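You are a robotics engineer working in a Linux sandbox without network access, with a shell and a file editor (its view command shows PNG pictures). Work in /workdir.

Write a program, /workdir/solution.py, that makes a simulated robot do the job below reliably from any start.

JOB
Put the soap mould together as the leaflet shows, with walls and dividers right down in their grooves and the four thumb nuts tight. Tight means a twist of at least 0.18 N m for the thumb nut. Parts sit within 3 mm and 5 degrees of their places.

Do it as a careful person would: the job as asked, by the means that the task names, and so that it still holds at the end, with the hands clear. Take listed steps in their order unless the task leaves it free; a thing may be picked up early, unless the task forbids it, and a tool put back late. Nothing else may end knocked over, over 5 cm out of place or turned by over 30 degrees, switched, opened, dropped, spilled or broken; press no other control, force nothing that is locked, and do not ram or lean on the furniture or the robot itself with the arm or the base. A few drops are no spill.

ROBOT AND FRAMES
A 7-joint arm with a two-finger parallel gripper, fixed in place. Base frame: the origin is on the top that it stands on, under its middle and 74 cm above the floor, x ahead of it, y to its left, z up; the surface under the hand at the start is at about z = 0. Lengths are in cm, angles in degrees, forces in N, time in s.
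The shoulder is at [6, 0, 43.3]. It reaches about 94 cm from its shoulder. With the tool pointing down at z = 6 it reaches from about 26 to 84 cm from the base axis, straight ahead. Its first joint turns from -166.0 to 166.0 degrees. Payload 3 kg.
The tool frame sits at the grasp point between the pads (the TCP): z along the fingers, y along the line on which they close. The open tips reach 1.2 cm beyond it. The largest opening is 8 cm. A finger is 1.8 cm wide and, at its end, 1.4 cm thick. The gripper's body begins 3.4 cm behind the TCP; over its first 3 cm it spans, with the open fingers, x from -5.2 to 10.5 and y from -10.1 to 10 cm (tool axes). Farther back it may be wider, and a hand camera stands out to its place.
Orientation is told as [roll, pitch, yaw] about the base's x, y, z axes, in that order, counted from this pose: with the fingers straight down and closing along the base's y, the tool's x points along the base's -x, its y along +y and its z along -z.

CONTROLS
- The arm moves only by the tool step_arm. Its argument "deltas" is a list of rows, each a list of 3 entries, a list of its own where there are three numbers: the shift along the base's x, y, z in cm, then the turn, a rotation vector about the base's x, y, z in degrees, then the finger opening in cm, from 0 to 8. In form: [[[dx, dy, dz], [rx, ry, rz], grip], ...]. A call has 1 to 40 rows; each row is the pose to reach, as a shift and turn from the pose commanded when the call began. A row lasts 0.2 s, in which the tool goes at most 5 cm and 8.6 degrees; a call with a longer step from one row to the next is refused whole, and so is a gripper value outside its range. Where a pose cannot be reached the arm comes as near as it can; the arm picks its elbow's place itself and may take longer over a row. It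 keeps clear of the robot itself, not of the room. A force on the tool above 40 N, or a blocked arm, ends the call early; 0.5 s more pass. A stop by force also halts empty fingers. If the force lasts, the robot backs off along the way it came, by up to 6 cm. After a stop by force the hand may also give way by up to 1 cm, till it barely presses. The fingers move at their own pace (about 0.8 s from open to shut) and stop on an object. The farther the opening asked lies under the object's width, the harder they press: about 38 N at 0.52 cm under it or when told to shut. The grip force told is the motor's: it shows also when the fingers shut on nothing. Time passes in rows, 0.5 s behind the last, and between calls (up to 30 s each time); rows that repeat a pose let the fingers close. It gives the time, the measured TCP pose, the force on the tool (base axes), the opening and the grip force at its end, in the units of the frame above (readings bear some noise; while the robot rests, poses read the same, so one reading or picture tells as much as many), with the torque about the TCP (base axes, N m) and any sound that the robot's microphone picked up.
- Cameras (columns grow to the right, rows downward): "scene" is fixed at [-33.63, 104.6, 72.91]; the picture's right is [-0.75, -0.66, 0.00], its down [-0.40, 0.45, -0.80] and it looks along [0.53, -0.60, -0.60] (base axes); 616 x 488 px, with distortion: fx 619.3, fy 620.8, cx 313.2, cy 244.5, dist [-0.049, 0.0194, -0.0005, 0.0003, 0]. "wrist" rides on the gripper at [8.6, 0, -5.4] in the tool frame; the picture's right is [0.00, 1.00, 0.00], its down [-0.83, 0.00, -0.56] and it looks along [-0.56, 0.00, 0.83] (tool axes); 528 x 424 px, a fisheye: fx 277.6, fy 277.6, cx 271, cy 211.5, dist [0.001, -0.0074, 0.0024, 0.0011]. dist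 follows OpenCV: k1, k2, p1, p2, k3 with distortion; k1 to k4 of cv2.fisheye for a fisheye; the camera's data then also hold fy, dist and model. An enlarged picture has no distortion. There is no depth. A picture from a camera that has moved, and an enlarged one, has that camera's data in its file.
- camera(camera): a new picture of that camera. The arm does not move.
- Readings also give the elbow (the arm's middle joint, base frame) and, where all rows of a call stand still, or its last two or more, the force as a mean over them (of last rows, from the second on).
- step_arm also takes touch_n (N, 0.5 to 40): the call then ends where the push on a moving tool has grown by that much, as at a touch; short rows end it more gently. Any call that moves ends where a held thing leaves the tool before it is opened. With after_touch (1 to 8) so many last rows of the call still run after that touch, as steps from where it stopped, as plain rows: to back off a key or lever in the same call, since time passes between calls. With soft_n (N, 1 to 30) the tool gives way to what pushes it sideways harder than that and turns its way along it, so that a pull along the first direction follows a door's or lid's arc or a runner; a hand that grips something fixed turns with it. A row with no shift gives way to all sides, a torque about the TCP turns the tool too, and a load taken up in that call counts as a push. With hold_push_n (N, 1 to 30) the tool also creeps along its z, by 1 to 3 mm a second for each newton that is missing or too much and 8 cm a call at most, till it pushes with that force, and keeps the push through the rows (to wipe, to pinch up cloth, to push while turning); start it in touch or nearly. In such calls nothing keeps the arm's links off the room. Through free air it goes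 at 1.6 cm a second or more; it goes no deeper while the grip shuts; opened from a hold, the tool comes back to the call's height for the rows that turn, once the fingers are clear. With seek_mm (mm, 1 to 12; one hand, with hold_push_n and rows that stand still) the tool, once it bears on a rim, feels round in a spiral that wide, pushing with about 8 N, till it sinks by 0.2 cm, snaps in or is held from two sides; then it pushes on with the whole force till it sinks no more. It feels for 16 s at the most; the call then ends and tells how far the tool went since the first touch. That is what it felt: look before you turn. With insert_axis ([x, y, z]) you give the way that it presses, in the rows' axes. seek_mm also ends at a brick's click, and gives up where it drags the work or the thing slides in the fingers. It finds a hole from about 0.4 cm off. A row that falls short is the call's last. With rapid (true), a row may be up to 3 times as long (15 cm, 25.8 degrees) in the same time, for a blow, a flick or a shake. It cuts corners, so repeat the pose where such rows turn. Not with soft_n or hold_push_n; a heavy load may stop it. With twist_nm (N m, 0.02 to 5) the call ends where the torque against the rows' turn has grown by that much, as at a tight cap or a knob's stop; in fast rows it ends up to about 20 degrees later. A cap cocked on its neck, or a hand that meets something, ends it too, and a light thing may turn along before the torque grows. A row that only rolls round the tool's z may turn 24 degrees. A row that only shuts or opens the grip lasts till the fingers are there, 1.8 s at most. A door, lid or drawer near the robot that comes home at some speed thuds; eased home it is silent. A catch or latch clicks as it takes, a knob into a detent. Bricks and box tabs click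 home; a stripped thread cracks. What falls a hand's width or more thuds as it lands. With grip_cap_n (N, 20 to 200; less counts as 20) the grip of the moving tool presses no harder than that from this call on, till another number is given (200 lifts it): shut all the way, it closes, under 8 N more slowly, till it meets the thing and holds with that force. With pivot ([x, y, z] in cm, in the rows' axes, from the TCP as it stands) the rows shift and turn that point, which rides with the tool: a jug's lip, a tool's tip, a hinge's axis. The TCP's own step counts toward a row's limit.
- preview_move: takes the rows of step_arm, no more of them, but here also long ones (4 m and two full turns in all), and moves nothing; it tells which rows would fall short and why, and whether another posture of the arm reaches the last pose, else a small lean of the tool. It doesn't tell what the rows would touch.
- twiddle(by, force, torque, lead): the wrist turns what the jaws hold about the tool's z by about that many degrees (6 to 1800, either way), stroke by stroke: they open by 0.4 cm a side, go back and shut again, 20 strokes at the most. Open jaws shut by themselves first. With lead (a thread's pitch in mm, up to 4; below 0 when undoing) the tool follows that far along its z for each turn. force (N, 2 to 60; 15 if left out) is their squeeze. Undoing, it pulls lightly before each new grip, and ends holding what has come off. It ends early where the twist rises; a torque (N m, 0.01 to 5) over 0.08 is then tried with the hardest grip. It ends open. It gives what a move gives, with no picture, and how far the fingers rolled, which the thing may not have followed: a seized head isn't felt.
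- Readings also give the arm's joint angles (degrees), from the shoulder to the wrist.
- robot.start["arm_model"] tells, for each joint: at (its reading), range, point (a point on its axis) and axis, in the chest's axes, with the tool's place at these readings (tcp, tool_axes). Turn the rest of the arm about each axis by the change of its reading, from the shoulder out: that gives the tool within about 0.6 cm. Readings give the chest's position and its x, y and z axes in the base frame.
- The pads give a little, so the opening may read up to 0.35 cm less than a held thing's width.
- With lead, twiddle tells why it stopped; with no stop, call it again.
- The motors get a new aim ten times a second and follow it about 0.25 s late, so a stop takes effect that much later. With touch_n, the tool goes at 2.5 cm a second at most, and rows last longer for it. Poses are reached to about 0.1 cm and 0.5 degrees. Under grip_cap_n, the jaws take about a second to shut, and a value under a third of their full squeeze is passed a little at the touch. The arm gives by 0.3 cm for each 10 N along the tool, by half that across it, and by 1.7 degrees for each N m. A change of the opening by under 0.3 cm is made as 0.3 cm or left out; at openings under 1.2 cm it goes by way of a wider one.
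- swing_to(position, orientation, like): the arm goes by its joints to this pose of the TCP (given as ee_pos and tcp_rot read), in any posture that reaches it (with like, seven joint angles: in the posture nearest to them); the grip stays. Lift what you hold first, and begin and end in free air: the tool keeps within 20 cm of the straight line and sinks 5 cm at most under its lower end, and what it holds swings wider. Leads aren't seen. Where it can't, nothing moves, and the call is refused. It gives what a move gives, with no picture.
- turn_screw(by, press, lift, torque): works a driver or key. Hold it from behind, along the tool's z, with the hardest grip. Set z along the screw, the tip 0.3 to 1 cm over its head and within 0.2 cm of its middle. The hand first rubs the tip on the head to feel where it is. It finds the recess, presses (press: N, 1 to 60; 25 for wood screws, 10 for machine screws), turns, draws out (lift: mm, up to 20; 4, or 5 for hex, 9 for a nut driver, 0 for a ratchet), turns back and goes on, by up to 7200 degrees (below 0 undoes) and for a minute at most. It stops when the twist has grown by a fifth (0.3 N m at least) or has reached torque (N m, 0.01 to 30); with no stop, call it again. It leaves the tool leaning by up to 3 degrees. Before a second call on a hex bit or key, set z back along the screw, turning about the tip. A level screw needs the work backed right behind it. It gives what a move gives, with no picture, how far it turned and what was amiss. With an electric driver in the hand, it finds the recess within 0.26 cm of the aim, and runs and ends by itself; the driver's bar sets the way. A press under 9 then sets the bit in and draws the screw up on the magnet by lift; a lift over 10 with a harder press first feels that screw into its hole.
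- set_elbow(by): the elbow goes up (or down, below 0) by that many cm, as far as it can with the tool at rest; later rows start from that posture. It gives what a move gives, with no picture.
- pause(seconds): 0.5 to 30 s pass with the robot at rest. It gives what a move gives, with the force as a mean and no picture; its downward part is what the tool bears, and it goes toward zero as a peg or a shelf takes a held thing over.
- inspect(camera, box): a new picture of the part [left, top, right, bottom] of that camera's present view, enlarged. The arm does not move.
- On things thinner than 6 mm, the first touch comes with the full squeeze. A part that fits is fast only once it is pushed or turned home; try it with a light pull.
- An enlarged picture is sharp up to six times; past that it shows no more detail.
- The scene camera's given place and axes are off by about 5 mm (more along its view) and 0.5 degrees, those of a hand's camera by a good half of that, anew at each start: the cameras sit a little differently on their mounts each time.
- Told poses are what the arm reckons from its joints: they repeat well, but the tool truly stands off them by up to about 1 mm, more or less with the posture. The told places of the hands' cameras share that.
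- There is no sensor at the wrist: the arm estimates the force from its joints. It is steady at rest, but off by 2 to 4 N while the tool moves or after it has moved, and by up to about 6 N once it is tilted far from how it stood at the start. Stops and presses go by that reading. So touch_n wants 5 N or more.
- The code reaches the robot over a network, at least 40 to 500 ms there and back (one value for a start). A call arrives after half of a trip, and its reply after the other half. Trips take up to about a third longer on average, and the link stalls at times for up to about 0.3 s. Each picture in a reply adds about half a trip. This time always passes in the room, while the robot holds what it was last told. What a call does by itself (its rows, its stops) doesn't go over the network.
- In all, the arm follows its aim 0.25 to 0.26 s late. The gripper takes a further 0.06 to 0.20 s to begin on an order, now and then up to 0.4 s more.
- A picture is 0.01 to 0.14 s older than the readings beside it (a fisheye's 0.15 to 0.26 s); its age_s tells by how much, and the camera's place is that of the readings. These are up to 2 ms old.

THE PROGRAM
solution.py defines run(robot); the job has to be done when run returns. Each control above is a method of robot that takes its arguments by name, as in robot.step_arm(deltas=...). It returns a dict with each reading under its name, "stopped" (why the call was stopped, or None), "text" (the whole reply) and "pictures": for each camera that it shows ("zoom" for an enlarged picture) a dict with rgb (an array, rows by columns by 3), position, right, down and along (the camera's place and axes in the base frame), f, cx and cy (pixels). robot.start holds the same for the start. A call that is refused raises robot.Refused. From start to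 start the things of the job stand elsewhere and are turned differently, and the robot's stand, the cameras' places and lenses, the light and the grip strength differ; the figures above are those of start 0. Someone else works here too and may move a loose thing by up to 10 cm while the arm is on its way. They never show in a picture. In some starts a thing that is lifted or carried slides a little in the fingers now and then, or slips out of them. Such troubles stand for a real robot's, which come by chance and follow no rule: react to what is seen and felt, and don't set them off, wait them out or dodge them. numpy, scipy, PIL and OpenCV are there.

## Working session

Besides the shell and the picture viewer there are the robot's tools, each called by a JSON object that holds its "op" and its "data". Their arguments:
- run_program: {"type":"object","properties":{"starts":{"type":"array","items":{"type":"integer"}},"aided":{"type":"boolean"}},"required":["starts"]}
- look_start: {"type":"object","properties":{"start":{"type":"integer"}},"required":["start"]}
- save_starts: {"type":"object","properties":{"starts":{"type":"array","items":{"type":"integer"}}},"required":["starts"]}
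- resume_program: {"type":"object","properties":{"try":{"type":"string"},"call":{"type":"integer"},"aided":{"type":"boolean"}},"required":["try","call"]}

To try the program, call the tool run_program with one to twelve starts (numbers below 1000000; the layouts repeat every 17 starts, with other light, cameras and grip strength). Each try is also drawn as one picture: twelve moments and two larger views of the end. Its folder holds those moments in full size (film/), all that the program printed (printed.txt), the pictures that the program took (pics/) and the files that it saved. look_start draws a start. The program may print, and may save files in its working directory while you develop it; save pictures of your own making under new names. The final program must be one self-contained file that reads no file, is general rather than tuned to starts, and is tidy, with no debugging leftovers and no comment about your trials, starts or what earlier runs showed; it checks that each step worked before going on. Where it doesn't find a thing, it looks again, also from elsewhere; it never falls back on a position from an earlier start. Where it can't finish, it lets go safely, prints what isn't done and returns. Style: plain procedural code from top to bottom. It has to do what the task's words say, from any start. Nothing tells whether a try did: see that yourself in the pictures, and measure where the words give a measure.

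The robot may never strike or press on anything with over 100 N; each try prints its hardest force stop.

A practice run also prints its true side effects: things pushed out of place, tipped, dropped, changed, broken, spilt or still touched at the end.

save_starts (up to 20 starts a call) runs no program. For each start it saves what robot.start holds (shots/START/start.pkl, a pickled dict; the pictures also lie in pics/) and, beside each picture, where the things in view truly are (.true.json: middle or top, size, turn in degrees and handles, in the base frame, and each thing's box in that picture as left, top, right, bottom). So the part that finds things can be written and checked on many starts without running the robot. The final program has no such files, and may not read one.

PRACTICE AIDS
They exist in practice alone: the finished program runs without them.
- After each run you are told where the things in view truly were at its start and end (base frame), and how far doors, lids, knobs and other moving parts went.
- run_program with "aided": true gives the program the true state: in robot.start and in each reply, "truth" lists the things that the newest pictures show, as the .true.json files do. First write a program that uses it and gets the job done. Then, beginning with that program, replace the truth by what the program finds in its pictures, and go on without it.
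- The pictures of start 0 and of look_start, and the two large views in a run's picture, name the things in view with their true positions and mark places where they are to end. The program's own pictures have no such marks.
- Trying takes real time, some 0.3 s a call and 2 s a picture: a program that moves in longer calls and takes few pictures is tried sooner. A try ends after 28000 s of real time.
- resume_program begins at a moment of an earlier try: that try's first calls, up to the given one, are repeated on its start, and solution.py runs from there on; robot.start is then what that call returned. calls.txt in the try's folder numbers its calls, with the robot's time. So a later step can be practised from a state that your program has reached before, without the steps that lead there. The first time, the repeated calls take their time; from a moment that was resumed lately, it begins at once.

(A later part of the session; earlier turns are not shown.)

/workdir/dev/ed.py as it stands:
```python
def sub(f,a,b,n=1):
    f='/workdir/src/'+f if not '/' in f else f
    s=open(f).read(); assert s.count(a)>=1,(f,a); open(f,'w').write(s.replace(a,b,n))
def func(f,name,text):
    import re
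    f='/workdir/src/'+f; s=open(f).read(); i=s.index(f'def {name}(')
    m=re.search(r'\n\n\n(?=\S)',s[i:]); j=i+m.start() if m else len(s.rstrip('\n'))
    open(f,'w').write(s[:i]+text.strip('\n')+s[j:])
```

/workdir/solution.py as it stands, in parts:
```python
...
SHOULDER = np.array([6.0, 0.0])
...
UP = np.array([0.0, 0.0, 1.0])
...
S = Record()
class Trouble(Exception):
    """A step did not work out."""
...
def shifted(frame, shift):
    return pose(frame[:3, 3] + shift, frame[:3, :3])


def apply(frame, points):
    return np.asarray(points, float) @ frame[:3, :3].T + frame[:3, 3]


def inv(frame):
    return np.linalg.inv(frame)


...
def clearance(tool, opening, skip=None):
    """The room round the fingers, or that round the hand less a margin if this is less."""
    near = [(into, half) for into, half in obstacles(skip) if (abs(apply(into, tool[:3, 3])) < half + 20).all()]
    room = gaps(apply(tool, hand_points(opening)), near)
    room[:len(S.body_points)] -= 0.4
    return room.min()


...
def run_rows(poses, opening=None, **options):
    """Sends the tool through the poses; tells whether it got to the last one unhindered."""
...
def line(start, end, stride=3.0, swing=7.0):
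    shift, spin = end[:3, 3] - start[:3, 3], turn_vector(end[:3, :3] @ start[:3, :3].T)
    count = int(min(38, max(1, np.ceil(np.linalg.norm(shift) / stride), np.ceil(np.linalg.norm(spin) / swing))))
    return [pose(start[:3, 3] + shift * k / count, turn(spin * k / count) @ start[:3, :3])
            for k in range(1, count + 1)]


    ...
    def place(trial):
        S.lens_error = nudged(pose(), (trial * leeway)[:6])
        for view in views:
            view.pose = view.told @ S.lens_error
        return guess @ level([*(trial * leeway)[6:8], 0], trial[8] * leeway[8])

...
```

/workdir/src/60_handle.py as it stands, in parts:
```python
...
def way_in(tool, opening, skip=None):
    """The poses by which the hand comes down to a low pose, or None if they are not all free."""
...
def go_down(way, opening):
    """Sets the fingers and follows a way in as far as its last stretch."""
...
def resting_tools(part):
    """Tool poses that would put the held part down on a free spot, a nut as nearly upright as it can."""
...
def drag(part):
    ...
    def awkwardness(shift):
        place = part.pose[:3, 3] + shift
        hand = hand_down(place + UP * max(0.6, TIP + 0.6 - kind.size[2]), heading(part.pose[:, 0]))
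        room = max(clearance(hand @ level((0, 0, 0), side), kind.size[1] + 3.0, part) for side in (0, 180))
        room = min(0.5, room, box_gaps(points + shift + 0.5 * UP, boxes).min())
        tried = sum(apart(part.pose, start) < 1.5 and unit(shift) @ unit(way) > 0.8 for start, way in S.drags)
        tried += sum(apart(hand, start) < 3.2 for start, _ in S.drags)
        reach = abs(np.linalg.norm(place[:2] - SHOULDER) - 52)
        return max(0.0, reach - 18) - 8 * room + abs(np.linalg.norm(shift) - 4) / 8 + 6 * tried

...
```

{"op": "resume_program", "data": {"try": "032_start11", "call": 307, "aided": true}}

```text
start 11: the program ran to its end; ended at 670 s after 99 calls; force stops 1, the hardest at 40 N; side effects: none; picture: runs/035_start11/film.png
truly, at the start (base frame, cm): side wall middle [33.5, 55.0, 3.5], turned -180.0 degrees; end wall middle [34.5, 61.0, 3.5], turned -180.0 degrees; clamp bar middle [28.0, 76.2, 1.8], turned -134.0 degrees; side wall middle [33.5, 17.0, 3.5], turned 0.0 degrees; end wall middle [34.5, 11.0, 3.5], turned 0.0 degrees; clamp bar middle [37.3, -9.3, 1.3], turned -35.0 degrees; long divider middle [34.5, 66.5, 3.4], turned 0.0 degrees; short divider middle [34.5, 5.5, 3.4], turned 0.0 degrees; thumb nut middle [16.1, 53.2, 2.4], turned 93.0 degrees; thumb nut middle [17.2, 40.1, 2.4], turned -33.0 degrees; thumb nut middle [12.1, 27.9, 1.2], turned 139.0 degrees; thumb nut middle [19.0, 25.5, 2.4], turned -90.0 degrees
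truly, at the end (base frame, cm): side wall middle [27.8, 36.0, 5.5], turned -90.0 degrees; end wall middle [34.6, 45.5, 5.5], turned 180.0 degrees; clamp bar middle [28.2, 75.5, 1.8], turned -134.0 degrees; side wall middle [41.4, 35.9, 5.5], turned 90.0 degrees; end wall middle [34.6, 26.3, 5.5], turned 0.0 degrees; clamp bar middle [37.3, -9.3, 1.3], turned -35.0 degrees; long divider middle [34.6, 35.9, 5.4], turned 90.0 degrees; short divider middle [34.6, 35.9, 5.4], turned 180.0 degrees; thumb nut middle [16.2, 53.2, 2.4], turned 93.0 degrees; thumb nut middle [17.2, 40.1, 2.4], turned -33.0 degrees; thumb nut middle [12.1, 27.9, 1.2], turned 139.0 degrees; thumb nut middle [19.0, 25.5, 2.4], turned -90.0 degrees; mould base middle [34.5, 36.0, 5.4], turned -90.0 degrees; mould work board middle [31.5, 36.0, 1.2], turned -90.0 degrees; soap mould leaflet middle [59.0, 33.8, 13.3], turned -91.0 degrees
fitted
```

{"op": "resume_program", "data": {"try": "032_start2", "call": 444, "aided": true}}

```text
start 2: the program ran to its end; ended at 1524 s after 243 calls; force stops 0; side effects: none; picture: runs/036_start2/film.png
truly, at the start (base frame, cm): side wall middle [33.5, 60.0, 3.5], turned -180.0 degrees; end wall middle [34.5, 66.0, 3.5], turned -180.0 degrees; clamp bar middle [29.0, 76.2, 1.8], turned -95.0 degrees; side wall middle [33.5, 22.0, 3.5], turned 0.0 degrees; end wall middle [34.5, 16.0, 3.5], turned 0.0 degrees; clamp bar middle [37.7, -4.5, 0.6], turned -93.0 degrees; long divider middle [34.5, 71.5, 3.4], turned 0.0 degrees; short divider middle [34.5, 10.5, 3.4], turned 0.0 degrees; thumb nut middle [16.9, 48.4, 2.4], turned 0.0 degrees; thumb nut middle [11.6, 46.7, 1.2], turned -133.0 degrees; thumb nut middle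 [13.8, 39.8, 1.2], turned 68.0 degrees; thumb nut middle [11.1, 27.4, 1.2], turned 51.0 degrees; mould base middle [34.5, 41.0, 5.4], turned -90.0 degrees; mould work board middle [31.5, 41.0, 1.2], turned -90.0 degrees; soap mould leaflet middle [59.2, 44.0, 13.3], turned -89.0 degrees
truly, at the end (base frame, cm): side wall middle [27.7, 41.1, 5.5], turned -90.0 degrees; end wall middle [34.6, 50.7, 5.5], turned -179.0 degrees; clamp bar middle [29.0, 76.2, 1.8], turned -95.0 degrees; side wall middle [41.4, 41.1, 5.5], turned 90.0 degrees; end wall middle [34.6, 31.4, 5.5], turned 0.0 degrees; clamp bar middle [37.7, -4.5, 0.6], turned -93.0 degrees; long divider middle [34.5, 41.1, 5.4], turned -90.0 degrees; short divider middle [34.5, 41.1, 5.4], turned -180.0 degrees; thumb nut middle [16.9, 48.4, 2.4], turned 0.0 degrees; thumb nut middle [11.6, 46.7, 1.2], turned -133.0 degrees; thumb nut middle [13.8, 39.8, 1.2], turned 68.0 degrees; thumb nut middle [11.1, 27.4, 1.2], turned 51.0 degrees; mould base middle [34.5, 41.0, 5.4], turned -90.0 degrees; mould work board middle [31.5, 41.0, 1.2], turned -90.0 degrees; soap mould leaflet middle [59.2, 44.0, 13.3], turned -89.0 degrees
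fitted
```

{"op": "resume_program", "data": {"try": "032_start8", "call": 224, "aided": true}}

```text
start 8: the program ran to its end; ended at 762 s after 200 calls; force stops 0; side effects: none; picture: runs/037_start8/film.png
truly, at the start (base frame, cm): side wall middle [33.5, 55.0, 3.5], turned 180.0 degrees; end wall middle [34.5, 61.0, 3.5], turned 180.0 degrees; clamp bar middle [39.0, 76.9, 1.7], turned -4.0 degrees; side wall middle [33.5, 17.0, 3.5], turned 0.0 degrees; end wall middle [34.5, 11.0, 3.5], turned 0.0 degrees; clamp bar middle [31.7, -9.8, 0.6], turned -111.0 degrees; long divider middle [34.5, 66.5, 3.4], turned 0.0 degrees; short divider middle [34.5, 5.5, 3.4], turned 0.0 degrees; thumb nut middle [21.7, 43.5, 2.4], turned -134.0 degrees; thumb nut middle [13.2, 37.3, 1.2], turned 27.0 degrees; thumb nut middle [9.0, 30.2, 1.2], turned 142.0 degrees; thumb nut middle [14.0, 25.6, 1.2], turned 157.0 degrees; mould work board middle [31.5, 36.0, 1.2], turned -90.0 degrees; mould base middle [34.5, 36.0, 5.4], turned -90.0 degrees
truly, at the end (base frame, cm): side wall middle [27.6, 36.0, 5.5], turned -89.0 degrees; end wall middle [34.5, 45.7, 5.5], turned -179.0 degrees; clamp bar middle [38.9, 77.0, 1.7], turned -4.0 degrees; side wall middle [41.3, 36.1, 5.5], turned 90.0 degrees; end wall middle [34.4, 26.4, 5.5], turned 1.0 degrees; clamp bar middle [31.7, -9.8, 0.6], turned -111.0 degrees; long divider middle [34.4, 36.0, 5.4], turned -90.0 degrees; short divider middle [34.5, 5.5, 3.4], turned 0.0 degrees; thumb nut middle [21.6, 43.5, 2.4], turned -134.0 degrees; thumb nut middle [13.2, 37.3, 1.2], turned 27.0 degrees; thumb nut middle [9.0, 30.2, 1.2], turned 142.0 degrees; thumb nut middle [14.0, 25.6, 1.2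], turned 157.0 degrees; mould base middle [34.4, 36.0, 5.4], turned -90.0 degrees; mould work board middle [31.4, 36.0, 1.2], turned -90.0 degrees; soap mould leaflet middle [59.0, 37.4, 13.3], turned -90.0 degrees
fitted
```

```bash
cd /workdir; for d in 035_start11 036_start2; do echo == $d; grep -v -E 'confirm|seated\?|held|gripped|push ' runs/$d/trace.txt | cut -c1-150 | head -50; done; python3 dev/final.py
```

```text
== 035_start11
471 #0 located short divider [33.39 15.05  5.6 ][ 0.  -0.  -1.8] 0.16 measure_standing
486 #3 located short divider [33.77 14.31  2.17][-17.3   0.2  -0.1] 1.00 measure_fallen
486 #3 plan None
486 #3 drag [33.77 14.31  3.74][180.   0. 180.] [3. 0. 0.]
520 #5 located short divider [36.59 14.39  2.38][-23.1   0.6  -0.1] 0.86 measure_fallen
520 #5 plan None
520 #5 drag [36.59 14.39  4.09][-180.    0. -140.] [1.73 1.   0.  ]
549 #7 located short divider [37.01 14.85  1.6 ][0.  0.  0.4] 0.79 measure_fallen
549 #7 plan ('[-1.61  0.    0.9 ][180.   0. 180.]', False)
586 #9 laid [10.51 40.98  0.48][  0.1  -0.3 -90.2]
612 #9 pushed 0.08 [-1.1, 0.3, 1.1]
620 #9 tipped [-1.5, -0.1, -0.3]
628 #10 located short divider [14.85 41.86  4.4 ][-0. -0. 90.] 0.95 measure_standing
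628 #10 plan ('[ 1.7  0.  -1.6][180.   0. 180.]', True)
664 #15 tap 0 [ 0.02 -0.01]
669 #16 seat quality 0.98
669 #16 PRINT fitted
669 #16 real time 306
== 036_start2
948 #0 located short divider [35.69 16.04  5.6 ][0.  0.  1.2] 0.28 measure_standing
962 #3 located short divider [35.94 15.12  3.2 ][-41.    0.4   0. ] 0.94 measure_fallen
962 #3 plan None
962 #3 drag [35.94 15.12  5.45][180.   0. 180.] [3.46 2.   0.  ]
998 #5 located short divider [35.98 15.36  3.08][-49.5   0.   -0. ] 0.95 measure_fallen
998 #5 plan None
998 #5 drag [35.98 15.36  5.68][180.   0. 180.] [1.04 3.86 0.  ]
1033 #7 located short divider [35.06 18.5   2.73][38.2 16.4  5.7] 0.27 measure_fallen
1049 #10 located short divider [35.98 15.37  3.07][-49.1   0.4   0.1] 0.94 measure_fallen
1049 #10 plan None
1049 #10 drag [35.98 15.37  5.66][180.   0. 180.] [ 5.2 -3.   0. ]
1080 #12 located short divider [39.64 14.95  2.68][ 28.3  -3.1 176.5] 0.40 measure_fallen
1100 #15 located short divider [36.08 15.15  3.21][-44.3  -0.7   0.1] 0.93 measure_fallen
1100 #15 plan None
1100 #15 drag [36.08 15.15  5.58][180.   0. 180.] [-2.    3.46  0.  ]
1139 #17 located short divider [36.04 15.79  2.47][-38.6  -9.3  -2.1] 0.53 measure_fallen
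1150 #19 located short divider [36.11 15.36  3.18][-50.3   0.7  -0.1] 0.91 measure_fallen
1150 #19 plan None
1150 #19 drag [36.11 15.36  5.83][180.   0. 180.] [-2.   -3.46  0.  ]
1189 #21 located short divider [35.89 14.21  2.64][32.  -0.8  1.3] 0.97 measure_fallen
1189 #21 plan None
1189 #21 drag [35.89 14.21  4.59][180.   0. 180.] [-4.  0.  0.]
1232 #23 located short divider [31.99 14.11  2.72][29.1 -1.6  3. ] 0.86 measure_fallen
1232 #23 plan None
1232 #23 drag [31.99 14.11  4.59][180.   0. 180.] [-2.  0.  0.]
1272 #25 located short divider [30.14 13.6   2.48][26.  -0.   0.6] 0.79 measure_fallen
1272 #25 plan None
1272 #25 drag [30.14 13.6   4.26][180.   0. 180.] [-2.9   0.78  0.  ]
1316 #27 located short divider [27.23 14.24  2.53][ 0.3 -8.8  1.6] 0.77 measure_fallen
1316 #27 plan ('[0.  0.  0.6][180.  12.  -0.]', False)
1349 #29 laid [10.56 58.07  0.9 ][  0.   0. -90.]
1374 #29 pushed 0.11 [-2.4, 0.3, 0.4]
1383 #29 tipped [-2.5, 0.1, 0.3]
1392 #30 located short divider [14.8  58.21  4.39][ 0.   0.  89.9] 0.90 measure_standing
1392 #30 plan ('[ 1.7  0.  -1.6][-180.    0. -180.]', True)
1432 #36 tap 0 [4.1  3.98]
1454 #40 tap 1 [3.95 2.29]
1464 #41 tap 2 [3.92 2.2 ]
1516 #44 tap 3 [-0.01  0.  ]
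1522 #45 seat quality 0.98
1522 #45 PRINT fitted
1522 #45 real time 864
1910 lines; long: []
unused top: ['run']
blank runs 0 ['s\n\ndef turn(vector):', 'e\n\ndef forward(joints):', 'g\n\ndef measured():', 's\n\ndef camera_view(picture):', 's\n\ndef prism_edges(corners, top, bottom, gap, closed=True):']
```

```bash
cd /workdir; cat > dev/e6.py <<'E'
exec(open('/workdir/dev/ed.py').read())
func('60_handle.py','lower_to_rest','''
def lower_to_rest(part):
    """Brings the held part down on a free spot, or as close over one as the hand has room for."""
    opening = part.kind.size[1] + 1.0
    tries = ((tool, lift) for lifts in ((0, 0.25, 0.5), (0.9, 1.4)) for tool in resting_tools(part) for lift in lifts)
    for tool, lift in tries:
        way = clearance(shifted(tool, UP * lift), opening) > 0.02 and way_in(shifted(tool, UP * lift), opening)
        if way:
            go_down(way, opening)
            run_rows(line(S.aim, way[2], 0.5) + line(way[2], shifted(tool, UP * (lift or -0.4)), 0.15), touch_n=6)
            return
    raise Trouble(f"there is no room to put the {part.kind.name} down")
''')
E
python3 dev/e6.py; python3 dev/final.py; diff <(cat dev/src_032/*.py) <(cat src/*.py); cp -r src dev/src_038; cp solution.py dev/final_038.py; grep -n "open(\|truth\|pickle" solution.py
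```

```text
1910 lines; long: []
unused top: ['run']
blank runs 0 ['s\n\ndef turn(vector):', 'e\n\ndef forward(joints):', 'g\n\ndef measured():', 's\n\ndef camera_view(picture):', 's\n\ndef prism_edges(corners, top, bottom, gap, closed=True):']
1049c1049,1051
<     return fit(views, kind, frame, (0.3, 0.3, 0.3, 4, 2, 1), blockers)
---
>     frame, quality = fit(views, kind, frame, (0.3, 0.3, 0.3, 4, 2, 1), blockers)
>     flat = fit(views, kind, on_floor(kind, frame), ON_FLAT, blockers)
>     return flat if tilt(frame) < 9 and flat[1] > quality - 0.12 else (frame, quality)
1501c1503
<     """Brings the held part down on a free spot."""
---
>     """Brings the held part down on a free spot, or as close over one as the hand has room for."""
1503,1509c1505,1511
<     for tool in resting_tools(part):
<         for lift in (0, 0.25, 0.5):
<             way = clearance(shifted(tool, UP * lift), opening) > 0.02 and way_in(shifted(tool, UP * lift), opening)
<             if way:
<                 go_down(way, opening)
<                 run_rows(line(S.aim, way[2], 0.5) + line(way[2], shifted(tool, UP * (lift or -0.4)), 0.15), touch_n=6)
<                 return
---
>     tries = ((tool, lift) for lifts in ((0, 0.25, 0.5), (0.9, 1.4)) for tool in resting_tools(part) for lift in lifts)
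>     for tool, lift in tries:
>         way = clearance(shifted(tool, UP * lift), opening) > 0.02 and way_in(shifted(tool, UP * lift), opening)
>         if way:
>             go_down(way, opening)
>             run_rows(line(S.aim, way[2], 0.5) + line(way[2], shifted(tool, UP * (lift or -0.4)), 0.15), touch_n=6)
>             return
1596c1598
<         free = itertools.takewhile(lambda far: gaps(points + far * level_way(yaw), boxes).min() > room, range(1, 8))
---
>         free = itertools.takewhile(lambda far: gaps(points + far * level_way(yaw), boxes).min() > room, range(1, 14))
1601,1602c1603,1605
<         hand = hand_down(place + 0.6 * UP, heading(part.pose[:, 0]))
<         room = min(0.3, clearance(hand, kind.size[1] + 3.0, part), box_gaps(points + shift + 0.5 * UP, boxes).min())
---
>         hand = hand_down(place + UP * max(0.6, TIP + 0.6 - kind.size[2]), heading(part.pose[:, 0]))
>         room = max(clearance(hand @ level((0, 0, 0), side), kind.size[1] + 3.0, part) for side in (0, 180))
>         room = min(0.5, room, box_gaps(points + shift + 0.5 * UP, boxes).min())
1603a1607
>         tried += sum(apart(hand, start) < 3.2 for start, _ in S.drags)
1605c1609
<         return max(0.0, reach - 18) - 8 * room + abs(np.linalg.norm(shift) - 4) / 4 + 6 * tried
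---
>         return max(0.0, reach - 18) - 8 * room + abs(np.linalg.norm(shift) - 4) / 8 + 6 * tried
1607c1611,1612
<     tops = apply(part.pose, [(x, 0, 0) for x in (0, -3, 3, -6, 6)])
---
>     slope = np.tan(np.radians(min(55.0, tilt(part.pose))))
>     tops = apply(part.pose, [(x, 0, 0) for x in (0, -3, 3, -6, 6)]) + 1.2 * slope * UP
```

View /workdir/start0/pics/000_scene.png

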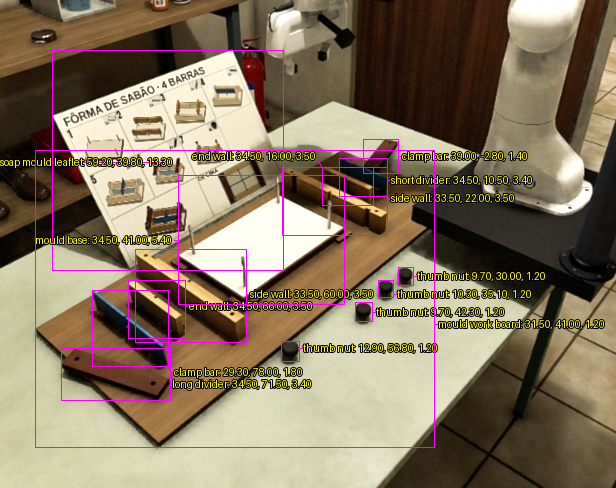

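```bash
cd /workdir; cat > dev/e7.py <<'E'
exec(open('/workdir/dev/ed.py').read())
sub('60_handle.py','''        reach = abs(np.linalg.norm(place[:2] - SHOULDER) - 52)
        return max(0.0, reach - 18) - 8 * room''','''        u, v, _ = apply(inv(S.base), place)
        remote = max(0.0, abs(np.linalg.norm(place[:2] - SHOULDER) - 52) - 18, abs(u) - 48, -v - 27)
        return remote - 8 * room''')
E
python3 dev/e7.py; python3 dev/t_flat2.py | grep -v racks | sed 's/array//g' | cut -c1-150 | awk 'NR%3==0'; python3 dev/final.py; rm -r dev/src_038; cp -r src dev/src_038; cp solution.py dev/final_038.py; grep -n -A32 "^def drag" solution.py
```

```text
032_start8 89 0.0 0.81 (([-20.6,   0.3]), False) (([-17.2, -12.3]), True)
032_start9 102 0.0 0.8 (([19.4,  2.9]), False) (([20.9,  0.3]), False) (([20.9, -1.7]), False) (([ 18.3, -11.4]), True)
032_start11 106 0.0 0.85 (([20.8,  2.2]), False) (([20.8,  0.2]), False) (([20.8, -1.8]), False) (([ 18.2, -11.5]), True)
032_start2 126 49.2 0.92 (([25.7,  1.3]), False) (([21.9,  2.4]), False) (([21.8, -0.6]), False) (([21.3, -2.6]), False) (([23.7,  6.1]), False)
032_start16 81 26.2 0.93 (([-28.5,  -0.4]), False) (([-28.5, -13.4]), True)
1911 lines; long: []
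unused top: ['run']
blank runs 0 ['s\n\ndef turn(vector):', 'e\n\ndef forward(joints):', 'g\n\ndef measured():', 's\n\ndef camera_view(picture):', 's\n\ndef prism_edges(corners, top, bottom, gap, closed=True):']
1582:def drag(part):
1583-    """Draws a part that cannot be gripped to where there is more room, with the shut fingertips on its top."""
1584-    kind, shifts = part.kind, []
1585-    points, boxes = apply(part.pose, part_points(kind)) + 0.3 * UP, obstacles(part)
1586-    room = min(0.2, gaps(points, boxes).min() - 0.05)
1587-    for yaw in range(0, 360, 15):
1588-        free = itertools.takewhile(lambda far: gaps(points + far * level_way(yaw), boxes).min() > room, range(1, 14))
1589-        shifts += [far * level_way(yaw) for far in free][1:]
1590-
1591-    def awkwardness(shift):
1592-        place = part.pose[:3, 3] + shift
1593-        hand = hand_down(place + UP * max(0.6, TIP + 0.6 - kind.size[2]), heading(part.pose[:, 0]))
1594-        room = max(clearance(hand @ level((0, 0, 0), side), kind.size[1] + 3.0, part) for side in (0, 180))
1595-        room = min(0.5, room, box_gaps(points + shift + 0.5 * UP, boxes).min())
1596-        tried = sum(apart(part.pose, start) < 1.5 and unit(shift) @ unit(way) > 0.8 for start, way in S.drags)
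1597-        tried += sum(apart(hand, start) < 3.2 for start, _ in S.drags)
1598-        u, v, _ = apply(inv(S.base), place)
1599-        remote = max(0.0, abs(np.linalg.norm(place[:2] - SHOULDER) - 52) - 18, abs(u) - 48, -v - 27)
1600-        return remote - 8 * room + abs(np.linalg.norm(shift) - 4) / 8 + 6 * tried
1601-
1602-    slope = np.tan(np.radians(min(55.0, tilt(part.pose))))
1603-    tops = apply(part.pose, [(x, 0, 0) for x in (0, -3, 3, -6, 6)]) + 1.2 * slope * UP
1604-    if kind is NUT:
1605-        tops = [[*apply(part.pose, [0, 0, -KNOB_HEIGHT / 2])[:2], apply(part.pose, nut_rims()[0])[:, 2].max()]]
1606-    shifts.sort(key=awkwardness)
1607-    for shift, lean, top, yaw in itertools.product(shifts[:4], (0, 20, 38), tops, range(0, 360, 20)):
1608-        tool = leaning(top, yaw, lean) @ pose([0.8 * (lean > 0), 0, -TIP])
1609-        if all(clearance(end, 0.0, part) > 0.3 and reachable(end) for end in (tool, shifted(tool, shift))):
1610-            way = way_in(tool, 0.0, part)
1611-            if way is not None:
1612-                S.drags.append((part.pose, shift))
1613-                go_down(way, 0.0)
1614-                if not move(shifted(tool, -0.8 * UP), stride=0.15, touch_n=5) and S.aim[2, 3] < tool[2, 3] + 0.5:
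```

{"op": "run_program", "data": {"starts": [83,84,85,86,87,88,89,90,91,92,93,94], "aided": false}}

```text
start 83: the program ran to its end; ended at 1649 s after 610 calls; force stops 0; side effects: none; picture: runs/038_start83/film.png
truly, at the start (base frame, cm): side wall middle [33.5, 60.0, 3.5], turned 180.0 degrees; end wall middle [34.5, 66.0, 3.5], turned 180.0 degrees; clamp bar middle [28.9, 78.8, 1.8], turned -119.0 degrees; side wall middle [33.5, 22.0, 3.5], turned 0.0 degrees; end wall middle [34.5, 16.0, 3.5], turned 0.0 degrees; clamp bar middle [32.7, -4.4, 1.2], turned -53.0 degrees; long divider middle [34.5, 71.5, 3.4], turned 0.0 degrees; short divider middle [34.5, 10.5, 3.4], turned 0.0 degrees; thumb nut middle [9.5, 51.3, 1.2], turned 61.0 degrees; thumb nut middle [13.6, 45.1, 1.2], turned 117.0 degrees; thumb nut middle [17.5, 37.0, 2.4], turned -98.0 degrees; thumb nut middle [19.0, 30.5, 2.4], turned -90.0 degrees; mould base middle [34.5, 41.0, 5.4], turned -90.0 degrees; mould work board middle [31.5, 41.0, 1.2], turned -90.0 degrees; soap mould leaflet middle [58.9, 41.1, 13.3], turned -89.0 degrees
truly, at the end (base frame, cm): side wall middle [27.6, 41.1, 5.4], turned -90.0 degrees; end wall middle [34.4, 50.8, 5.5], turned 180.0 degrees; clamp bar middle [34.4, 52.3, 8.3], turned 90.0 degrees; side wall middle [41.2, 41.1, 5.4], turned 90.0 degrees; end wall middle [34.5, 31.5, 5.5], turned 0.0 degrees; clamp bar middle [34.5, 29.9, 8.3], turned -90.0 degrees; long divider middle [34.4, 41.1, 5.4], turned 90.0 degrees; short divider middle [34.4, 41.1, 5.4], turned 0.0 degrees; thumb nut middle [41.2, 29.9, 10.1], turned 92.0 degrees; thumb nut middle [27.6, 52.3, 10.1], turned 99.0 degrees; thumb nut middle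 [41.2, 52.3, 10.1], turned -154.0 degrees; thumb nut middle [27.6, 29.9, 10.1], turned 67.0 degrees; mould base middle [34.4, 41.1, 5.4], turned -90.0 degrees; mould work board middle [31.4, 41.1, 1.2], turned -90.0 degrees; soap mould leaflet middle [58.9, 41.1, 13.3], turned -89.0 degrees
Trying again: the fingers did not get the thumb nut.
The mould is put together.

start 84: the program ran to its end; ended at 1703 s after 660 calls; force stops 0; side effects: none; picture: runs/038_start84/film.png
truly, at the start (base frame, cm): side wall middle [33.5, 60.0, 3.5], turned 180.0 degrees; end wall middle [34.5, 66.0, 3.5], turned 180.0 degrees; clamp bar middle [27.6, 79.5, 1.8], turned -92.0 degrees; side wall middle [33.5, 22.0, 3.5], turned 0.0 degrees; end wall middle [34.5, 16.0, 3.5], turned 0.0 degrees; clamp bar middle [32.0, 1.6, 1.8], turned 60.0 degrees; long divider middle [34.5, 71.5, 3.4], turned 0.0 degrees; short divider middle [34.5, 10.5, 3.4], turned 0.0 degrees; thumb nut middle [11.6, 53.2, 1.2], turned 91.0 degrees; thumb nut middle [11.6, 47.7, 1.2], turned -104.0 degrees; thumb nut middle [9.0, 33.8, 1.2], turned 97.0 degrees; thumb nut middle [11.6, 26.8, 1.2], turned 164.0 degrees; soap mould leaflet middle [58.7, 39.7, 13.3], turned -90.0 degrees; mould base middle [34.5, 41.0, 5.4], turned -90.0 degrees; mould work board middle [31.5, 41.0, 1.2], turned -90.0 degrees
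truly, at the end (base frame, cm): side wall middle [27.8, 41.1, 5.4], turned -90.0 degrees; end wall middle [34.7, 50.7, 5.4], turned 180.0 degrees; clamp bar middle [34.6, 52.2, 8.3], turned -90.0 degrees; side wall middle [41.4, 41.1, 5.4], turned 90.0 degrees; end wall middle [34.6, 31.5, 5.5], turned 0.0 degrees; clamp bar middle [34.6, 29.8, 8.3], turned -90.0 degrees; long divider middle [34.6, 41.1, 5.4], turned 90.0 degrees; short divider middle [34.6, 41.1, 5.4], turned 180.0 degrees; thumb nut middle [27.8, 52.2, 10.1], turned 146.0 degrees; thumb nut middle [41.3, 29.8, 10.1], turned 22.0 degrees; thumb nut middle [41.4, 52.2, 10.1], turned 140.0 degrees; thumb nut middle [27.7, 29.8, 10.1], turned 107.0 degrees; mould base middle [34.5, 41.0, 5.4], turned -90.0 degrees; mould work board middle [31.5, 41.0, 1.2], turned -90.0 degrees; soap mould leaflet middle [58.7, 39.7, 13.3], turned -90.0 degrees
Trying again: the end wall cannot be brought to its place in this hold.
Trying again: the thumb nut has slipped out of the fingers.
The mould is put together.

start 85: the program ran to its end; ended at 1537 s after 515 calls; force stops 0; side effects: none; picture: runs/038_start85/film.png
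truly, at the start (base frame, cm): side wall middle [33.5, 60.0, 3.5], turned -180.0 degrees; end wall middle [34.5, 66.0, 3.5], turned -180.0 degrees; clamp bar middle [29.3, 78.0, 1.8], turned -69.0 degrees; side wall middle [33.5, 22.0, 3.5], turned 0.0 degrees; end wall middle [34.5, 16.0, 3.5], turned 0.0 degrees; clamp bar middle [39.0, -2.8, 1.4], turned 19.0 degrees; long divider middle [34.5, 71.5, 3.4], turned 0.0 degrees; short divider middle [34.5, 10.5, 3.4], turned 0.0 degrees; thumb nut middle [12.9, 56.8, 1.2], turned -50.0 degrees; thumb nut middle [9.7, 42.3, 1.2], turned -34.0 degrees; thumb nut middle [10.3, 35.1, 1.2], turned -129.0 degrees; thumb nut middle [9.7, 30.0, 1.2], turned -67.0 degrees; mould base middle [34.5, 41.0, 5.4], turned -90.0 degrees; mould work board middle [31.5, 41.0, 1.2], turned -90.0 degrees; soap mould leaflet middle [59.2, 39.8, 13.3], turned -90.0 degrees
truly, at the end (base frame, cm): side wall middle [27.8, 41.1, 5.4], turned -90.0 degrees; end wall middle [34.6, 50.7, 5.4], turned -180.0 degrees; clamp bar middle [34.6, 52.3, 8.3], turned -90.0 degrees; side wall middle [41.4, 41.1, 5.4], turned 90.0 degrees; end wall middle [34.6, 31.5, 5.5], turned 0.0 degrees; clamp bar middle [34.5, 29.8, 8.3], turned -90.0 degrees; long divider middle [34.5, 41.1, 5.4], turned 90.0 degrees; short divider middle [34.6, 41.1, 5.4], turned 180.0 degrees; thumb nut middle [27.7, 52.2, 10.1], turned 134.0 degrees; thumb nut middle [41.3, 29.8, 10.1], turned -134.0 degrees; thumb nut middle [27.7, 29.8, 10.1], turned 143.0 degrees; thumb nut middle [41.3, 52.2, 10.1], turned -154.0 degrees; mould base middle [34.5, 41.0, 5.4], turned -90.0 degrees; mould work board middle [31.5, 41.1, 1.2], turned -90.0 degrees; soap mould leaflet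 middle [59.2, 39.8, 13.3], turned -90.0 degrees
The mould is put together.

start 86: the program ran to its end; ended at 1337 s after 490 calls; force stops 0; side effects: none; picture: runs/038_start86/film.png
truly, at the start (base frame, cm): side wall middle [33.5, 50.0, 3.5], turned 180.0 degrees; end wall middle [34.5, 56.0, 3.5], turned 180.0 degrees; clamp bar middle [37.1, 69.4, 1.8], turned 69.0 degrees; side wall middle [33.5, 12.0, 3.5], turned 0.0 degrees; end wall middle [34.5, 6.0, 3.5], turned 0.0 degrees; clamp bar middle [27.5, -8.2, 1.8], turned -46.0 degrees; long divider middle [34.5, 61.5, 3.4], turned 0.0 degrees; short divider middle [34.5, 0.5, 3.4], turned 0.0 degrees; thumb nut middle [13.7, 46.7, 1.2], turned -172.0 degrees; thumb nut middle [10.7, 33.6, 1.2], turned 2.0 degrees; thumb nut middle [14.0, 28.1, 1.2], turned -1.0 degrees; thumb nut middle [9.9, 22.3, 1.2], turned -178.0 degrees; mould work board middle [31.5, 31.0, 1.2], turned -90.0 degrees
truly, at the end (base frame, cm): side wall middle [27.6, 31.0, 5.4], turned -90.0 degrees; end wall middle [34.3, 40.6, 5.4], turned 180.0 degrees; clamp bar middle [34.4, 42.2, 8.3], turned -90.0 degrees; side wall middle [41.2, 30.9, 5.4], turned 90.0 degrees; end wall middle [34.4, 21.4, 5.5], turned 0.0 degrees; clamp bar middle [34.4, 19.8, 8.3], turned -90.0 degrees; long divider middle [34.3, 31.0, 5.4], turned 90.0 degrees; short divider middle [34.4, 30.9, 5.4], turned 0.0 degrees; thumb nut middle [27.7, 42.2, 10.1], turned 28.0 degrees; thumb nut middle [41.2, 19.8, 10.1], turned -108.0 degrees; thumb nut middle [27.6, 19.8, 10.1], turned -105.0 degrees; thumb nut middle [41.3, 42.2, 10.1], turned -102.0 degrees; mould base middle [34.4, 31.0, 5.4], turned -90.0 degrees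; mould work board middle [31.4, 31.0, 1.2], turned -90.0 degrees; soap mould leaflet middle [58.5, 31.0, 13.3], turned -90.0 degrees
The mould is put together.

start 87: the program ran to its end; ended at 1478 s after 530 calls; force stops 0; side effects: none; picture: runs/038_start87/film.png
truly, at the start (base frame, cm): side wall middle [33.5, 60.0, 3.5], turned -180.0 degrees; end wall middle [34.5, 66.0, 3.5], turned -180.0 degrees; clamp bar middle [29.0, 76.2, 1.8], turned -95.0 degrees; side wall middle [33.5, 22.0, 3.5], turned 0.0 degrees; end wall middle [34.5, 16.0, 3.5], turned 0.0 degrees; clamp bar middle [37.7, -4.5, 0.6], turned -93.0 degrees; long divider middle [34.5, 71.5, 3.4], turned 0.0 degrees; short divider middle [34.5, 10.5, 3.4], turned 0.0 degrees; thumb nut middle [16.9, 48.4, 2.4], turned 0.0 degrees; thumb nut middle [11.6, 46.7, 1.2], turned -133.0 degrees; thumb nut middle [13.8, 39.8, 1.2], turned 68.0 degrees; thumb nut middle [11.1, 27.4, 1.2], turned 51.0 degrees; mould work board middle [31.5, 41.0, 1.2], turned -90.0 degrees; mould base middle [34.5, 41.0, 5.4], turned -90.0 degrees
truly, at the end (base frame, cm): side wall middle [27.7, 41.1, 5.4], turned -90.0 degrees; end wall middle [34.5, 50.7, 5.4], turned -179.0 degrees; clamp bar middle [34.5, 52.3, 8.3], turned -90.0 degrees; side wall middle [41.4, 41.1, 5.4], turned 90.0 degrees; end wall middle [34.6, 31.5, 5.5], turned 0.0 degrees; clamp bar middle [34.5, 29.9, 8.3], turned -90.0 degrees; long divider middle [34.6, 41.1, 5.4], turned 90.0 degrees; short divider middle [34.6, 41.1, 5.4], turned 0.0 degrees; thumb nut middle [41.3, 52.3, 10.1], turned 138.0 degrees; thumb nut middle [41.3, 29.9, 10.1], turned -2.0 degrees; thumb nut middle [27.7, 29.9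, 10.1], turned -102.0 degrees; thumb nut middle [27.7, 52.3, 10.1], turned -2.0 degrees; mould base middle [34.5, 41.1, 5.4], turned -90.0 degrees; mould work board middle [31.5, 41.0, 1.2], turned -90.0 degrees; soap mould leaflet middle [59.2, 44.0, 13.3], turned -89.0 degrees
Trying again: the end wall cannot be brought to its place in this hold.
The mould is put together.

start 88: the program ran to its end; ended at 1465 s after 504 calls; force stops 0; side effects: none; picture: runs/038_start88/film.png
truly, at the start (base frame, cm): side wall middle [33.5, 55.0, 3.5], turned 180.0 degrees; end wall middle [34.5, 61.0, 3.5], turned 180.0 degrees; clamp bar middle [31.8, 76.4, 1.7], turned -71.0 degrees; side wall middle [33.5, 17.0, 3.5], turned 0.0 degrees; end wall middle [34.5, 11.0, 3.5], turned 0.0 degrees; clamp bar middle [39.8, -1.4, 1.8], turned -91.0 degrees; long divider middle [34.5, 66.5, 3.4], turned 0.0 degrees; short divider middle [34.5, 5.5, 3.4], turned 0.0 degrees; thumb nut middle [19.0, 43.7, 2.4], turned -21.0 degrees; thumb nut middle [19.0, 39.5, 2.4], turned -90.0 degrees; thumb nut middle [18.1, 34.0, 2.4], turned 160.0 degrees; thumb nut middle [11.4, 32.2, 1.2], turned -139.0 degrees; mould base middle [34.5, 36.0, 5.4], turned -90.0 degrees; mould work board middle [31.5, 36.0, 1.2], turned -90.0 degrees; soap mould leaflet middle [58.5, 36.0, 13.3], turned -90.0 degrees
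truly, at the end (base frame, cm): side wall middle [27.7, 35.8, 5.4], turned -90.0 degrees; end wall middle [34.6, 45.5, 5.4], turned -180.0 degrees; clamp bar middle [34.5, 47.1, 8.3], turned -90.0 degrees; side wall middle [41.4, 35.9, 5.4], turned 90.0 degrees; end wall middle [34.6, 26.2, 5.4], turned 0.0 degrees; clamp bar middle [34.5, 24.7, 8.3], turned 90.0 degrees; long divider middle [34.6, 35.8, 5.4], turned 90.0 degrees; short divider middle [34.6, 35.8, 5.4], turned 0.0 degrees; thumb nut middle [27.7, 24.7, 10.1], turned 131.0 degrees; thumb nut middle [27.7, 47.1, 10.1], turned 60.0 degrees; thumb nut middle [41.3, 47.1, 10.1], turned 11.0 degrees; thumb nut middle [41.3, 24.7, 10.1], turned 115.0 degrees; mould base middle [34.5, 35.9, 5.4], turned -90.0 degrees; mould work board middle [31.5, 35.9, 1.2], turned -90.0 degrees; soap mould leaflet middle [58.5, 36.0, 13.3], turned -90.0 degrees
The mould is put together.

start 89: the program ran to its end; ended at 1611 s after 522 calls; force stops 0; side effects: none; picture: runs/038_start89/film.png
truly, at the start (base frame, cm): side wall middle [33.5, 55.0, 3.5], turned 180.0 degrees; end wall middle [34.5, 61.0, 3.5], turned -180.0 degrees; clamp bar middle [32.9, 75.4, 1.8], turned -115.0 degrees; side wall middle [33.5, 17.0, 3.5], turned 0.0 degrees; end wall middle [34.5, 11.0, 3.5], turned 0.0 degrees; clamp bar middle [34.4, -5.3, 1.3], turned -90.0 degrees; long divider middle [34.5, 66.5, 3.4], turned 0.0 degrees; short divider middle [34.5, 5.5, 3.4], turned 0.0 degrees; thumb nut middle [12.7, 48.1, 1.2], turned 57.0 degrees; thumb nut middle [21.8, 42.0, 2.4], turned -63.0 degrees; thumb nut middle [12.0, 34.0, 1.2], turned -110.0 degrees; thumb nut middle [19.0, 25.5, 2.4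], turned -90.0 degrees; soap mould leaflet middle [58.7, 36.7, 13.3], turned -90.0 degrees
truly, at the end (base frame, cm): side wall middle [27.6, 36.2, 5.4], turned -90.0 degrees; end wall middle [34.4, 45.8, 5.4], turned -180.0 degrees; clamp bar middle [34.4, 47.3, 8.3], turned 90.0 degrees; side wall middle [41.2, 36.1, 5.4], turned 90.0 degrees; end wall middle [34.4, 26.6, 5.4], turned 0.0 degrees; clamp bar middle [34.4, 25.0, 8.3], turned 90.0 degrees; long divider middle [34.4, 36.1, 5.4], turned 90.0 degrees; short divider middle [34.4, 36.2, 5.4], turned 0.0 degrees; thumb nut middle [41.2, 24.9, 10.1], turned -138.0 degrees; thumb nut middle [41.3, 47.3, 10.1], turned -63.0 degrees; thumb nut middle [27.7, 47.3, 10.1], turned -61.0 degrees; thumb nut middle [27.6, 24.9, 10.1], turned -136.0 degrees; mould base middle [34.5, 36.1, 5.4], turned -90.0 degrees; mould work board middle [31.4, 36.1, 1.2], turned -90.0 degrees; soap mould leaflet middle [58.7, 36.7, 13.3], turned -90.0 degrees
The mould is put together.

start 90: the program ran to its end; ended at 1407 s after 525 calls; force stops 0; side effects: none; picture: runs/038_start90/film.png
truly, at the start (base frame, cm): side wall middle [33.5, 60.0, 3.5], turned -180.0 degrees; end wall middle [34.5, 66.0, 3.5], turned -180.0 degrees; clamp bar middle [36.5, 77.5, 1.8], turned -90.0 degrees; side wall middle [33.5, 22.0, 3.5], turned 0.0 degrees; end wall middle [34.5, 16.0, 3.5], turned 0.0 degrees; clamp bar middle [36.2, -0.5, 1.4], turned -104.0 degrees; long divider middle [34.5, 71.5, 3.4], turned 0.0 degrees; short divider middle [34.5, 10.5, 3.4], turned 0.0 degrees; thumb nut middle [16.5, 53.6, 2.4], turned -174.0 degrees; thumb nut middle [21.6, 49.9, 2.4], turned 174.0 degrees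; thumb nut middle [13.6, 33.0, 1.2], turned -152.0 degrees; thumb nut middle [11.8, 26.7, 1.2], turned -175.0 degrees; soap mould leaflet middle [58.5, 41.0, 13.3], turned -90.0 degrees; mould base middle [34.5, 41.0, 5.4], turned -90.0 degrees; mould work board middle [31.5, 41.0, 1.2], turned -90.0 degrees
truly, at the end (base frame, cm): side wall middle [27.6, 41.0, 5.4], turned -90.0 degrees; end wall middle [34.5, 50.5, 5.5], turned 180.0 degrees; clamp bar middle [34.5, 52.2, 8.3], turned -90.0 degrees; side wall middle [41.3, 40.9, 5.4], turned 90.0 degrees; end wall middle [34.4, 31.3, 5.5], turned -1.0 degrees; clamp bar middle [34.4, 29.8, 8.3], turned 90.0 degrees; long divider middle [34.4, 40.9, 5.4], turned 90.0 degrees; short divider middle [34.4, 40.9, 5.4], turned 0.0 degrees; thumb nut middle [27.7, 52.2, 10.1], turned -96.0 degrees; thumb nut middle [41.3, 52.1, 10.1], turned -166.0 degrees; thumb nut middle [41.2, 29.7, 10.1], turned 20.0 degrees; thumb nut middle [27.6, 29.8, 10.1], turned 140.0 degrees; mould base middle [34.5, 41.0, 5.4], turned -90.0 degrees; mould work board middle [31.4, 41.0, 1.2], turned -90.0 degrees; soap mould leaflet middle [58.5, 41.0, 13.3], turned -90.0 degrees
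The mould is put together.

start 91: the program ran to its end; ended at 1815 s after 795 calls; force stops 0; side effects: none; picture: runs/038_start91/film.png
truly, at the start (base frame, cm): side wall middle [20.0, 33.5, 3.5], turned -90.0 degrees; end wall middle [14.0, 34.5, 3.5], turned -90.0 degrees; clamp bar middle [0.2, 40.2, 1.8], turned 28.0 degrees; side wall middle [58.0, 33.5, 3.5], turned 90.0 degrees; end wall middle [64.0, 34.5, 3.5], turned 90.0 degrees; clamp bar middle [82.0, 33.0, 1.5], turned -65.0 degrees; long divider middle [8.5, 34.5, 3.4], turned 90.0 degrees; short divider middle [69.5, 34.5, 3.4], turned 90.0 degrees; thumb nut middle [31.8, 10.4, 1.2], turned -114.0 degrees; thumb nut middle [34.8, 16.1, 2.4], turned -14.0 degrees; thumb nut middle [42.4, 15.2, 2.4], turned 111.0 degrees; thumb nut middle [46.9, 13.2, 1.3], turned 1.0 degrees; mould work board middle [39.0, 31.5, 1.2], turned 0.0 degrees; mould base middle [39.0, 34.5, 5.4], turned 0.0 degrees
truly, at the end (base frame, cm): side wall middle [39.0, 27.8, 5.4], turned 0.0 degrees; end wall middle [29.3, 34.7, 5.4], turned -90.0 degrees; clamp bar middle [27.8, 34.6, 8.3], turned 0.0 degrees; side wall middle [38.9, 41.4, 5.4], turned -180.0 degrees; end wall middle [48.6, 34.7, 5.4], turned 90.0 degrees; clamp bar middle [50.2, 34.6, 8.3], turned 0.0 degrees; long divider middle [38.9, 34.6, 5.4], turned 0.0 degrees; short divider middle [38.9, 34.6, 5.4], turned 90.0 degrees; thumb nut middle [50.1, 41.3, 10.1], turned 56.0 degrees; thumb nut middle [27.7, 41.3, 10.1], turned 29.0 degrees; thumb nut middle [27.7, 27.7, 10.1], turned -66.0 degrees; thumb nut middle [50.1, 27.7, 10.1], turned -16.0 degrees; mould base middle [38.9, 34.5, 5.4], turned 0.0 degrees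; mould work board middle [39.0, 31.5, 1.2], turned 0.0 degrees; soap mould leaflet middle [39.0, 58.5, 13.3], turned 0.0 degrees
Trying again: no thumb nut is to be found.
The mould is put together.

start 92: the program ran to its end; ended at 1571 s after 522 calls; force stops 0; side effects: none; picture: runs/038_start92/film.png
truly, at the start (base frame, cm): side wall middle [33.5, 60.0, 3.5], turned 180.0 degrees; end wall middle [34.5, 66.0, 3.5], turned 180.0 degrees; clamp bar middle [36.5, 77.5, 1.8], turned -90.0 degrees; side wall middle [33.5, 22.0, 3.5], turned 0.0 degrees; end wall middle [34.5, 16.0, 3.5], turned 0.0 degrees; clamp bar middle [37.9, 0.1, 1.5], turned -81.0 degrees; long divider middle [34.5, 71.5, 3.4], turned 0.0 degrees; short divider middle [34.5, 10.5, 3.4], turned 0.0 degrees; thumb nut middle [17.7, 55.6, 2.4], turned -10.0 degrees; thumb nut middle [9.6, 47.8, 1.2], turned -87.0 degrees; thumb nut middle [15.5, 38.1, 2.4], turned 10.0 degrees; thumb nut middle [12.7, 30.5, 1.2], turned -77.0 degrees; mould work board middle [31.5, 41.0, 1.2], turned -90.0 degrees; mould base middle [34.5, 41.0, 5.4], turned -90.0 degrees
truly, at the end (base frame, cm): side wall middle [27.8, 40.8, 5.4], turned -90.0 degrees; end wall middle [34.7, 50.4, 5.5], turned -180.0 degrees; clamp bar middle [34.7, 52.1, 8.3], turned -90.0 degrees; side wall middle [41.4, 40.9, 5.4], turned 90.0 degrees; end wall middle [34.7, 31.2, 5.5], turned 0.0 degrees; clamp bar middle [34.5, 29.7, 8.3], turned -90.0 degrees; long divider middle [34.7, 40.8, 5.4], turned 90.0 degrees; short divider middle [34.6, 40.8, 5.4], turned 0.0 degrees; thumb nut middle [41.4, 52.1, 10.1], turned 72.0 degrees; thumb nut middle [41.4, 29.7, 10.1], turned 155.0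 degrees; thumb nut middle [27.8, 29.7, 10.1], turned -74.0 degrees; thumb nut middle [27.8, 52.1, 10.1], turned -148.0 degrees; mould base middle [34.6, 40.9, 5.4], turned -90.0 degrees; mould work board middle [31.5, 41.0, 1.2], turned -90.0 degrees; soap mould leaflet middle [59.1, 44.2, 13.3], turned -91.0 degrees
The mould is put together.

start 93: the program ran to its end; ended at 1428 s after 521 calls; force stops 0; side effects: none; picture: runs/038_start93/film.png
truly, at the start (base frame, cm): side wall middle [33.5, 55.0, 3.5], turned 180.0 degrees; end wall middle [34.5, 61.0, 3.5], turned 180.0 degrees; clamp bar middle [39.0, 76.9, 1.7], turned -4.0 degrees; side wall middle [33.5, 17.0, 3.5], turned 0.0 degrees; end wall middle [34.5, 11.0, 3.5], turned 0.0 degrees; clamp bar middle [31.7, -9.8, 0.6], turned -111.0 degrees; long divider middle [34.5, 66.5, 3.4], turned 0.0 degrees; short divider middle [34.5, 5.5, 3.4], turned 0.0 degrees; thumb nut middle [21.7, 43.5, 2.4], turned -134.0 degrees; thumb nut middle [13.2, 37.3, 1.2], turned 27.0 degrees; thumb nut middle [9.0, 30.2, 1.2], turned 142.0 degrees; thumb nut middle [14.0, 25.6, 1.2], turned 157.0 degrees; soap mould leaflet middle [59.0, 37.4, 13.3], turned -90.0 degrees; mould base middle [34.5, 36.0, 5.4], turned -90.0 degrees; mould work board middle [31.5, 36.0, 1.2], turned -90.0 degrees
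truly, at the end (base frame, cm): side wall middle [27.8, 35.9, 5.4], turned -90.0 degrees; end wall middle [34.7, 45.5, 5.5], turned 180.0 degrees; clamp bar middle [34.5, 47.2, 8.3], turned -90.0 degrees; side wall middle [41.5, 35.9, 5.4], turned 90.0 degrees; end wall middle [34.6, 26.3, 5.4], turned 0.0 degrees; clamp bar middle [34.6, 24.8, 8.3], turned 90.0 degrees; long divider middle [34.6, 35.9, 5.4], turned 90.0 degrees; short divider middle [34.6, 36.0, 5.4], turned 0.0 degrees; thumb nut middle [41.4, 47.2, 10.1], turned -111.0 degrees; thumb nut middle [27.8, 47.2, 10.1], turned -131.0 degrees; thumb nut middle [41.4, 24.8, 10.1], turned 28.0 degrees; thumb nut middle [27.8, 24.8, 10.1], turned -174.0 degrees; mould base middle [34.6, 36.0, 5.4], turned -90.0 degrees; mould work board middle [31.6, 36.0, 1.2], turned -90.0 degrees; soap mould leaflet middle [59.0, 37.4, 13.3], turned -90.0 degrees
The mould is put together.

start 94: the program ran to its end; ended at 1462 s after 534 calls; force stops 0; side effects: none; picture: runs/038_start94/film.png
truly, at the start (base frame, cm): side wall middle [33.5, 60.0, 3.5], turned 180.0 degrees; end wall middle [34.5, 66.0, 3.5], turned 180.0 degrees; clamp bar middle [36.5, 77.5, 1.8], turned -90.0 degrees; side wall middle [33.5, 22.0, 3.5], turned 0.0 degrees; end wall middle [34.5, 16.0, 3.5], turned 0.0 degrees; clamp bar middle [36.1, -5.0, 1.3], turned -6.0 degrees; long divider middle [34.5, 71.5, 3.4], turned 0.0 degrees; short divider middle [34.5, 10.5, 3.4], turned 0.0 degrees; thumb nut middle [18.2, 46.9, 2.4], turned -20.0 degrees; thumb nut middle [13.7, 42.5, 1.2], turned 5.0 degrees; thumb nut middle [14.1, 32.6, 1.2], turned 54.0 degrees; thumb nut middle [19.0, 30.5, 2.4],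 turned -90.0 degrees; mould base middle [34.5, 41.0, 5.4], turned -90.0 degrees; mould work board middle [31.5, 41.0, 1.2], turned -90.0 degrees
truly, at the end (base frame, cm): side wall middle [27.8, 40.9, 5.4], turned -90.0 degrees; end wall middle [34.5, 50.5, 5.5], turned 180.0 degrees; clamp bar middle [34.5, 52.2, 8.3], turned -90.0 degrees; side wall middle [41.4, 40.9, 5.4], turned 90.0 degrees; end wall middle [34.6, 31.3, 5.4], turned 0.0 degrees; clamp bar middle [34.6, 29.8, 8.3], turned -90.0 degrees; long divider middle [34.6, 40.9, 5.4], turned 90.0 degrees; short divider middle [34.6, 40.9, 5.4], turned 0.0 degrees; thumb nut middle [27.7, 29.8, 10.1], turned 178.0 degrees; thumb nut middle [27.8, 52.2, 10.1], turned -157.0 degrees; thumb nut middle [41.3, 29.8, 10.1], turned -130.0 degrees; thumb nut middle [41.4, 52.2, 10.1], turned 67.0 degrees; mould base middle [34.5, 41.0, 5.4], turned -90.0 degrees; mould work board middle [31.5, 41.0, 1.2], turned -90.0 degrees; soap mould leaflet middle [59.2, 42.9, 13.3], turned -89.0 degrees
Trying again: the clamp bar is not where it was.
The mould is put together.
```

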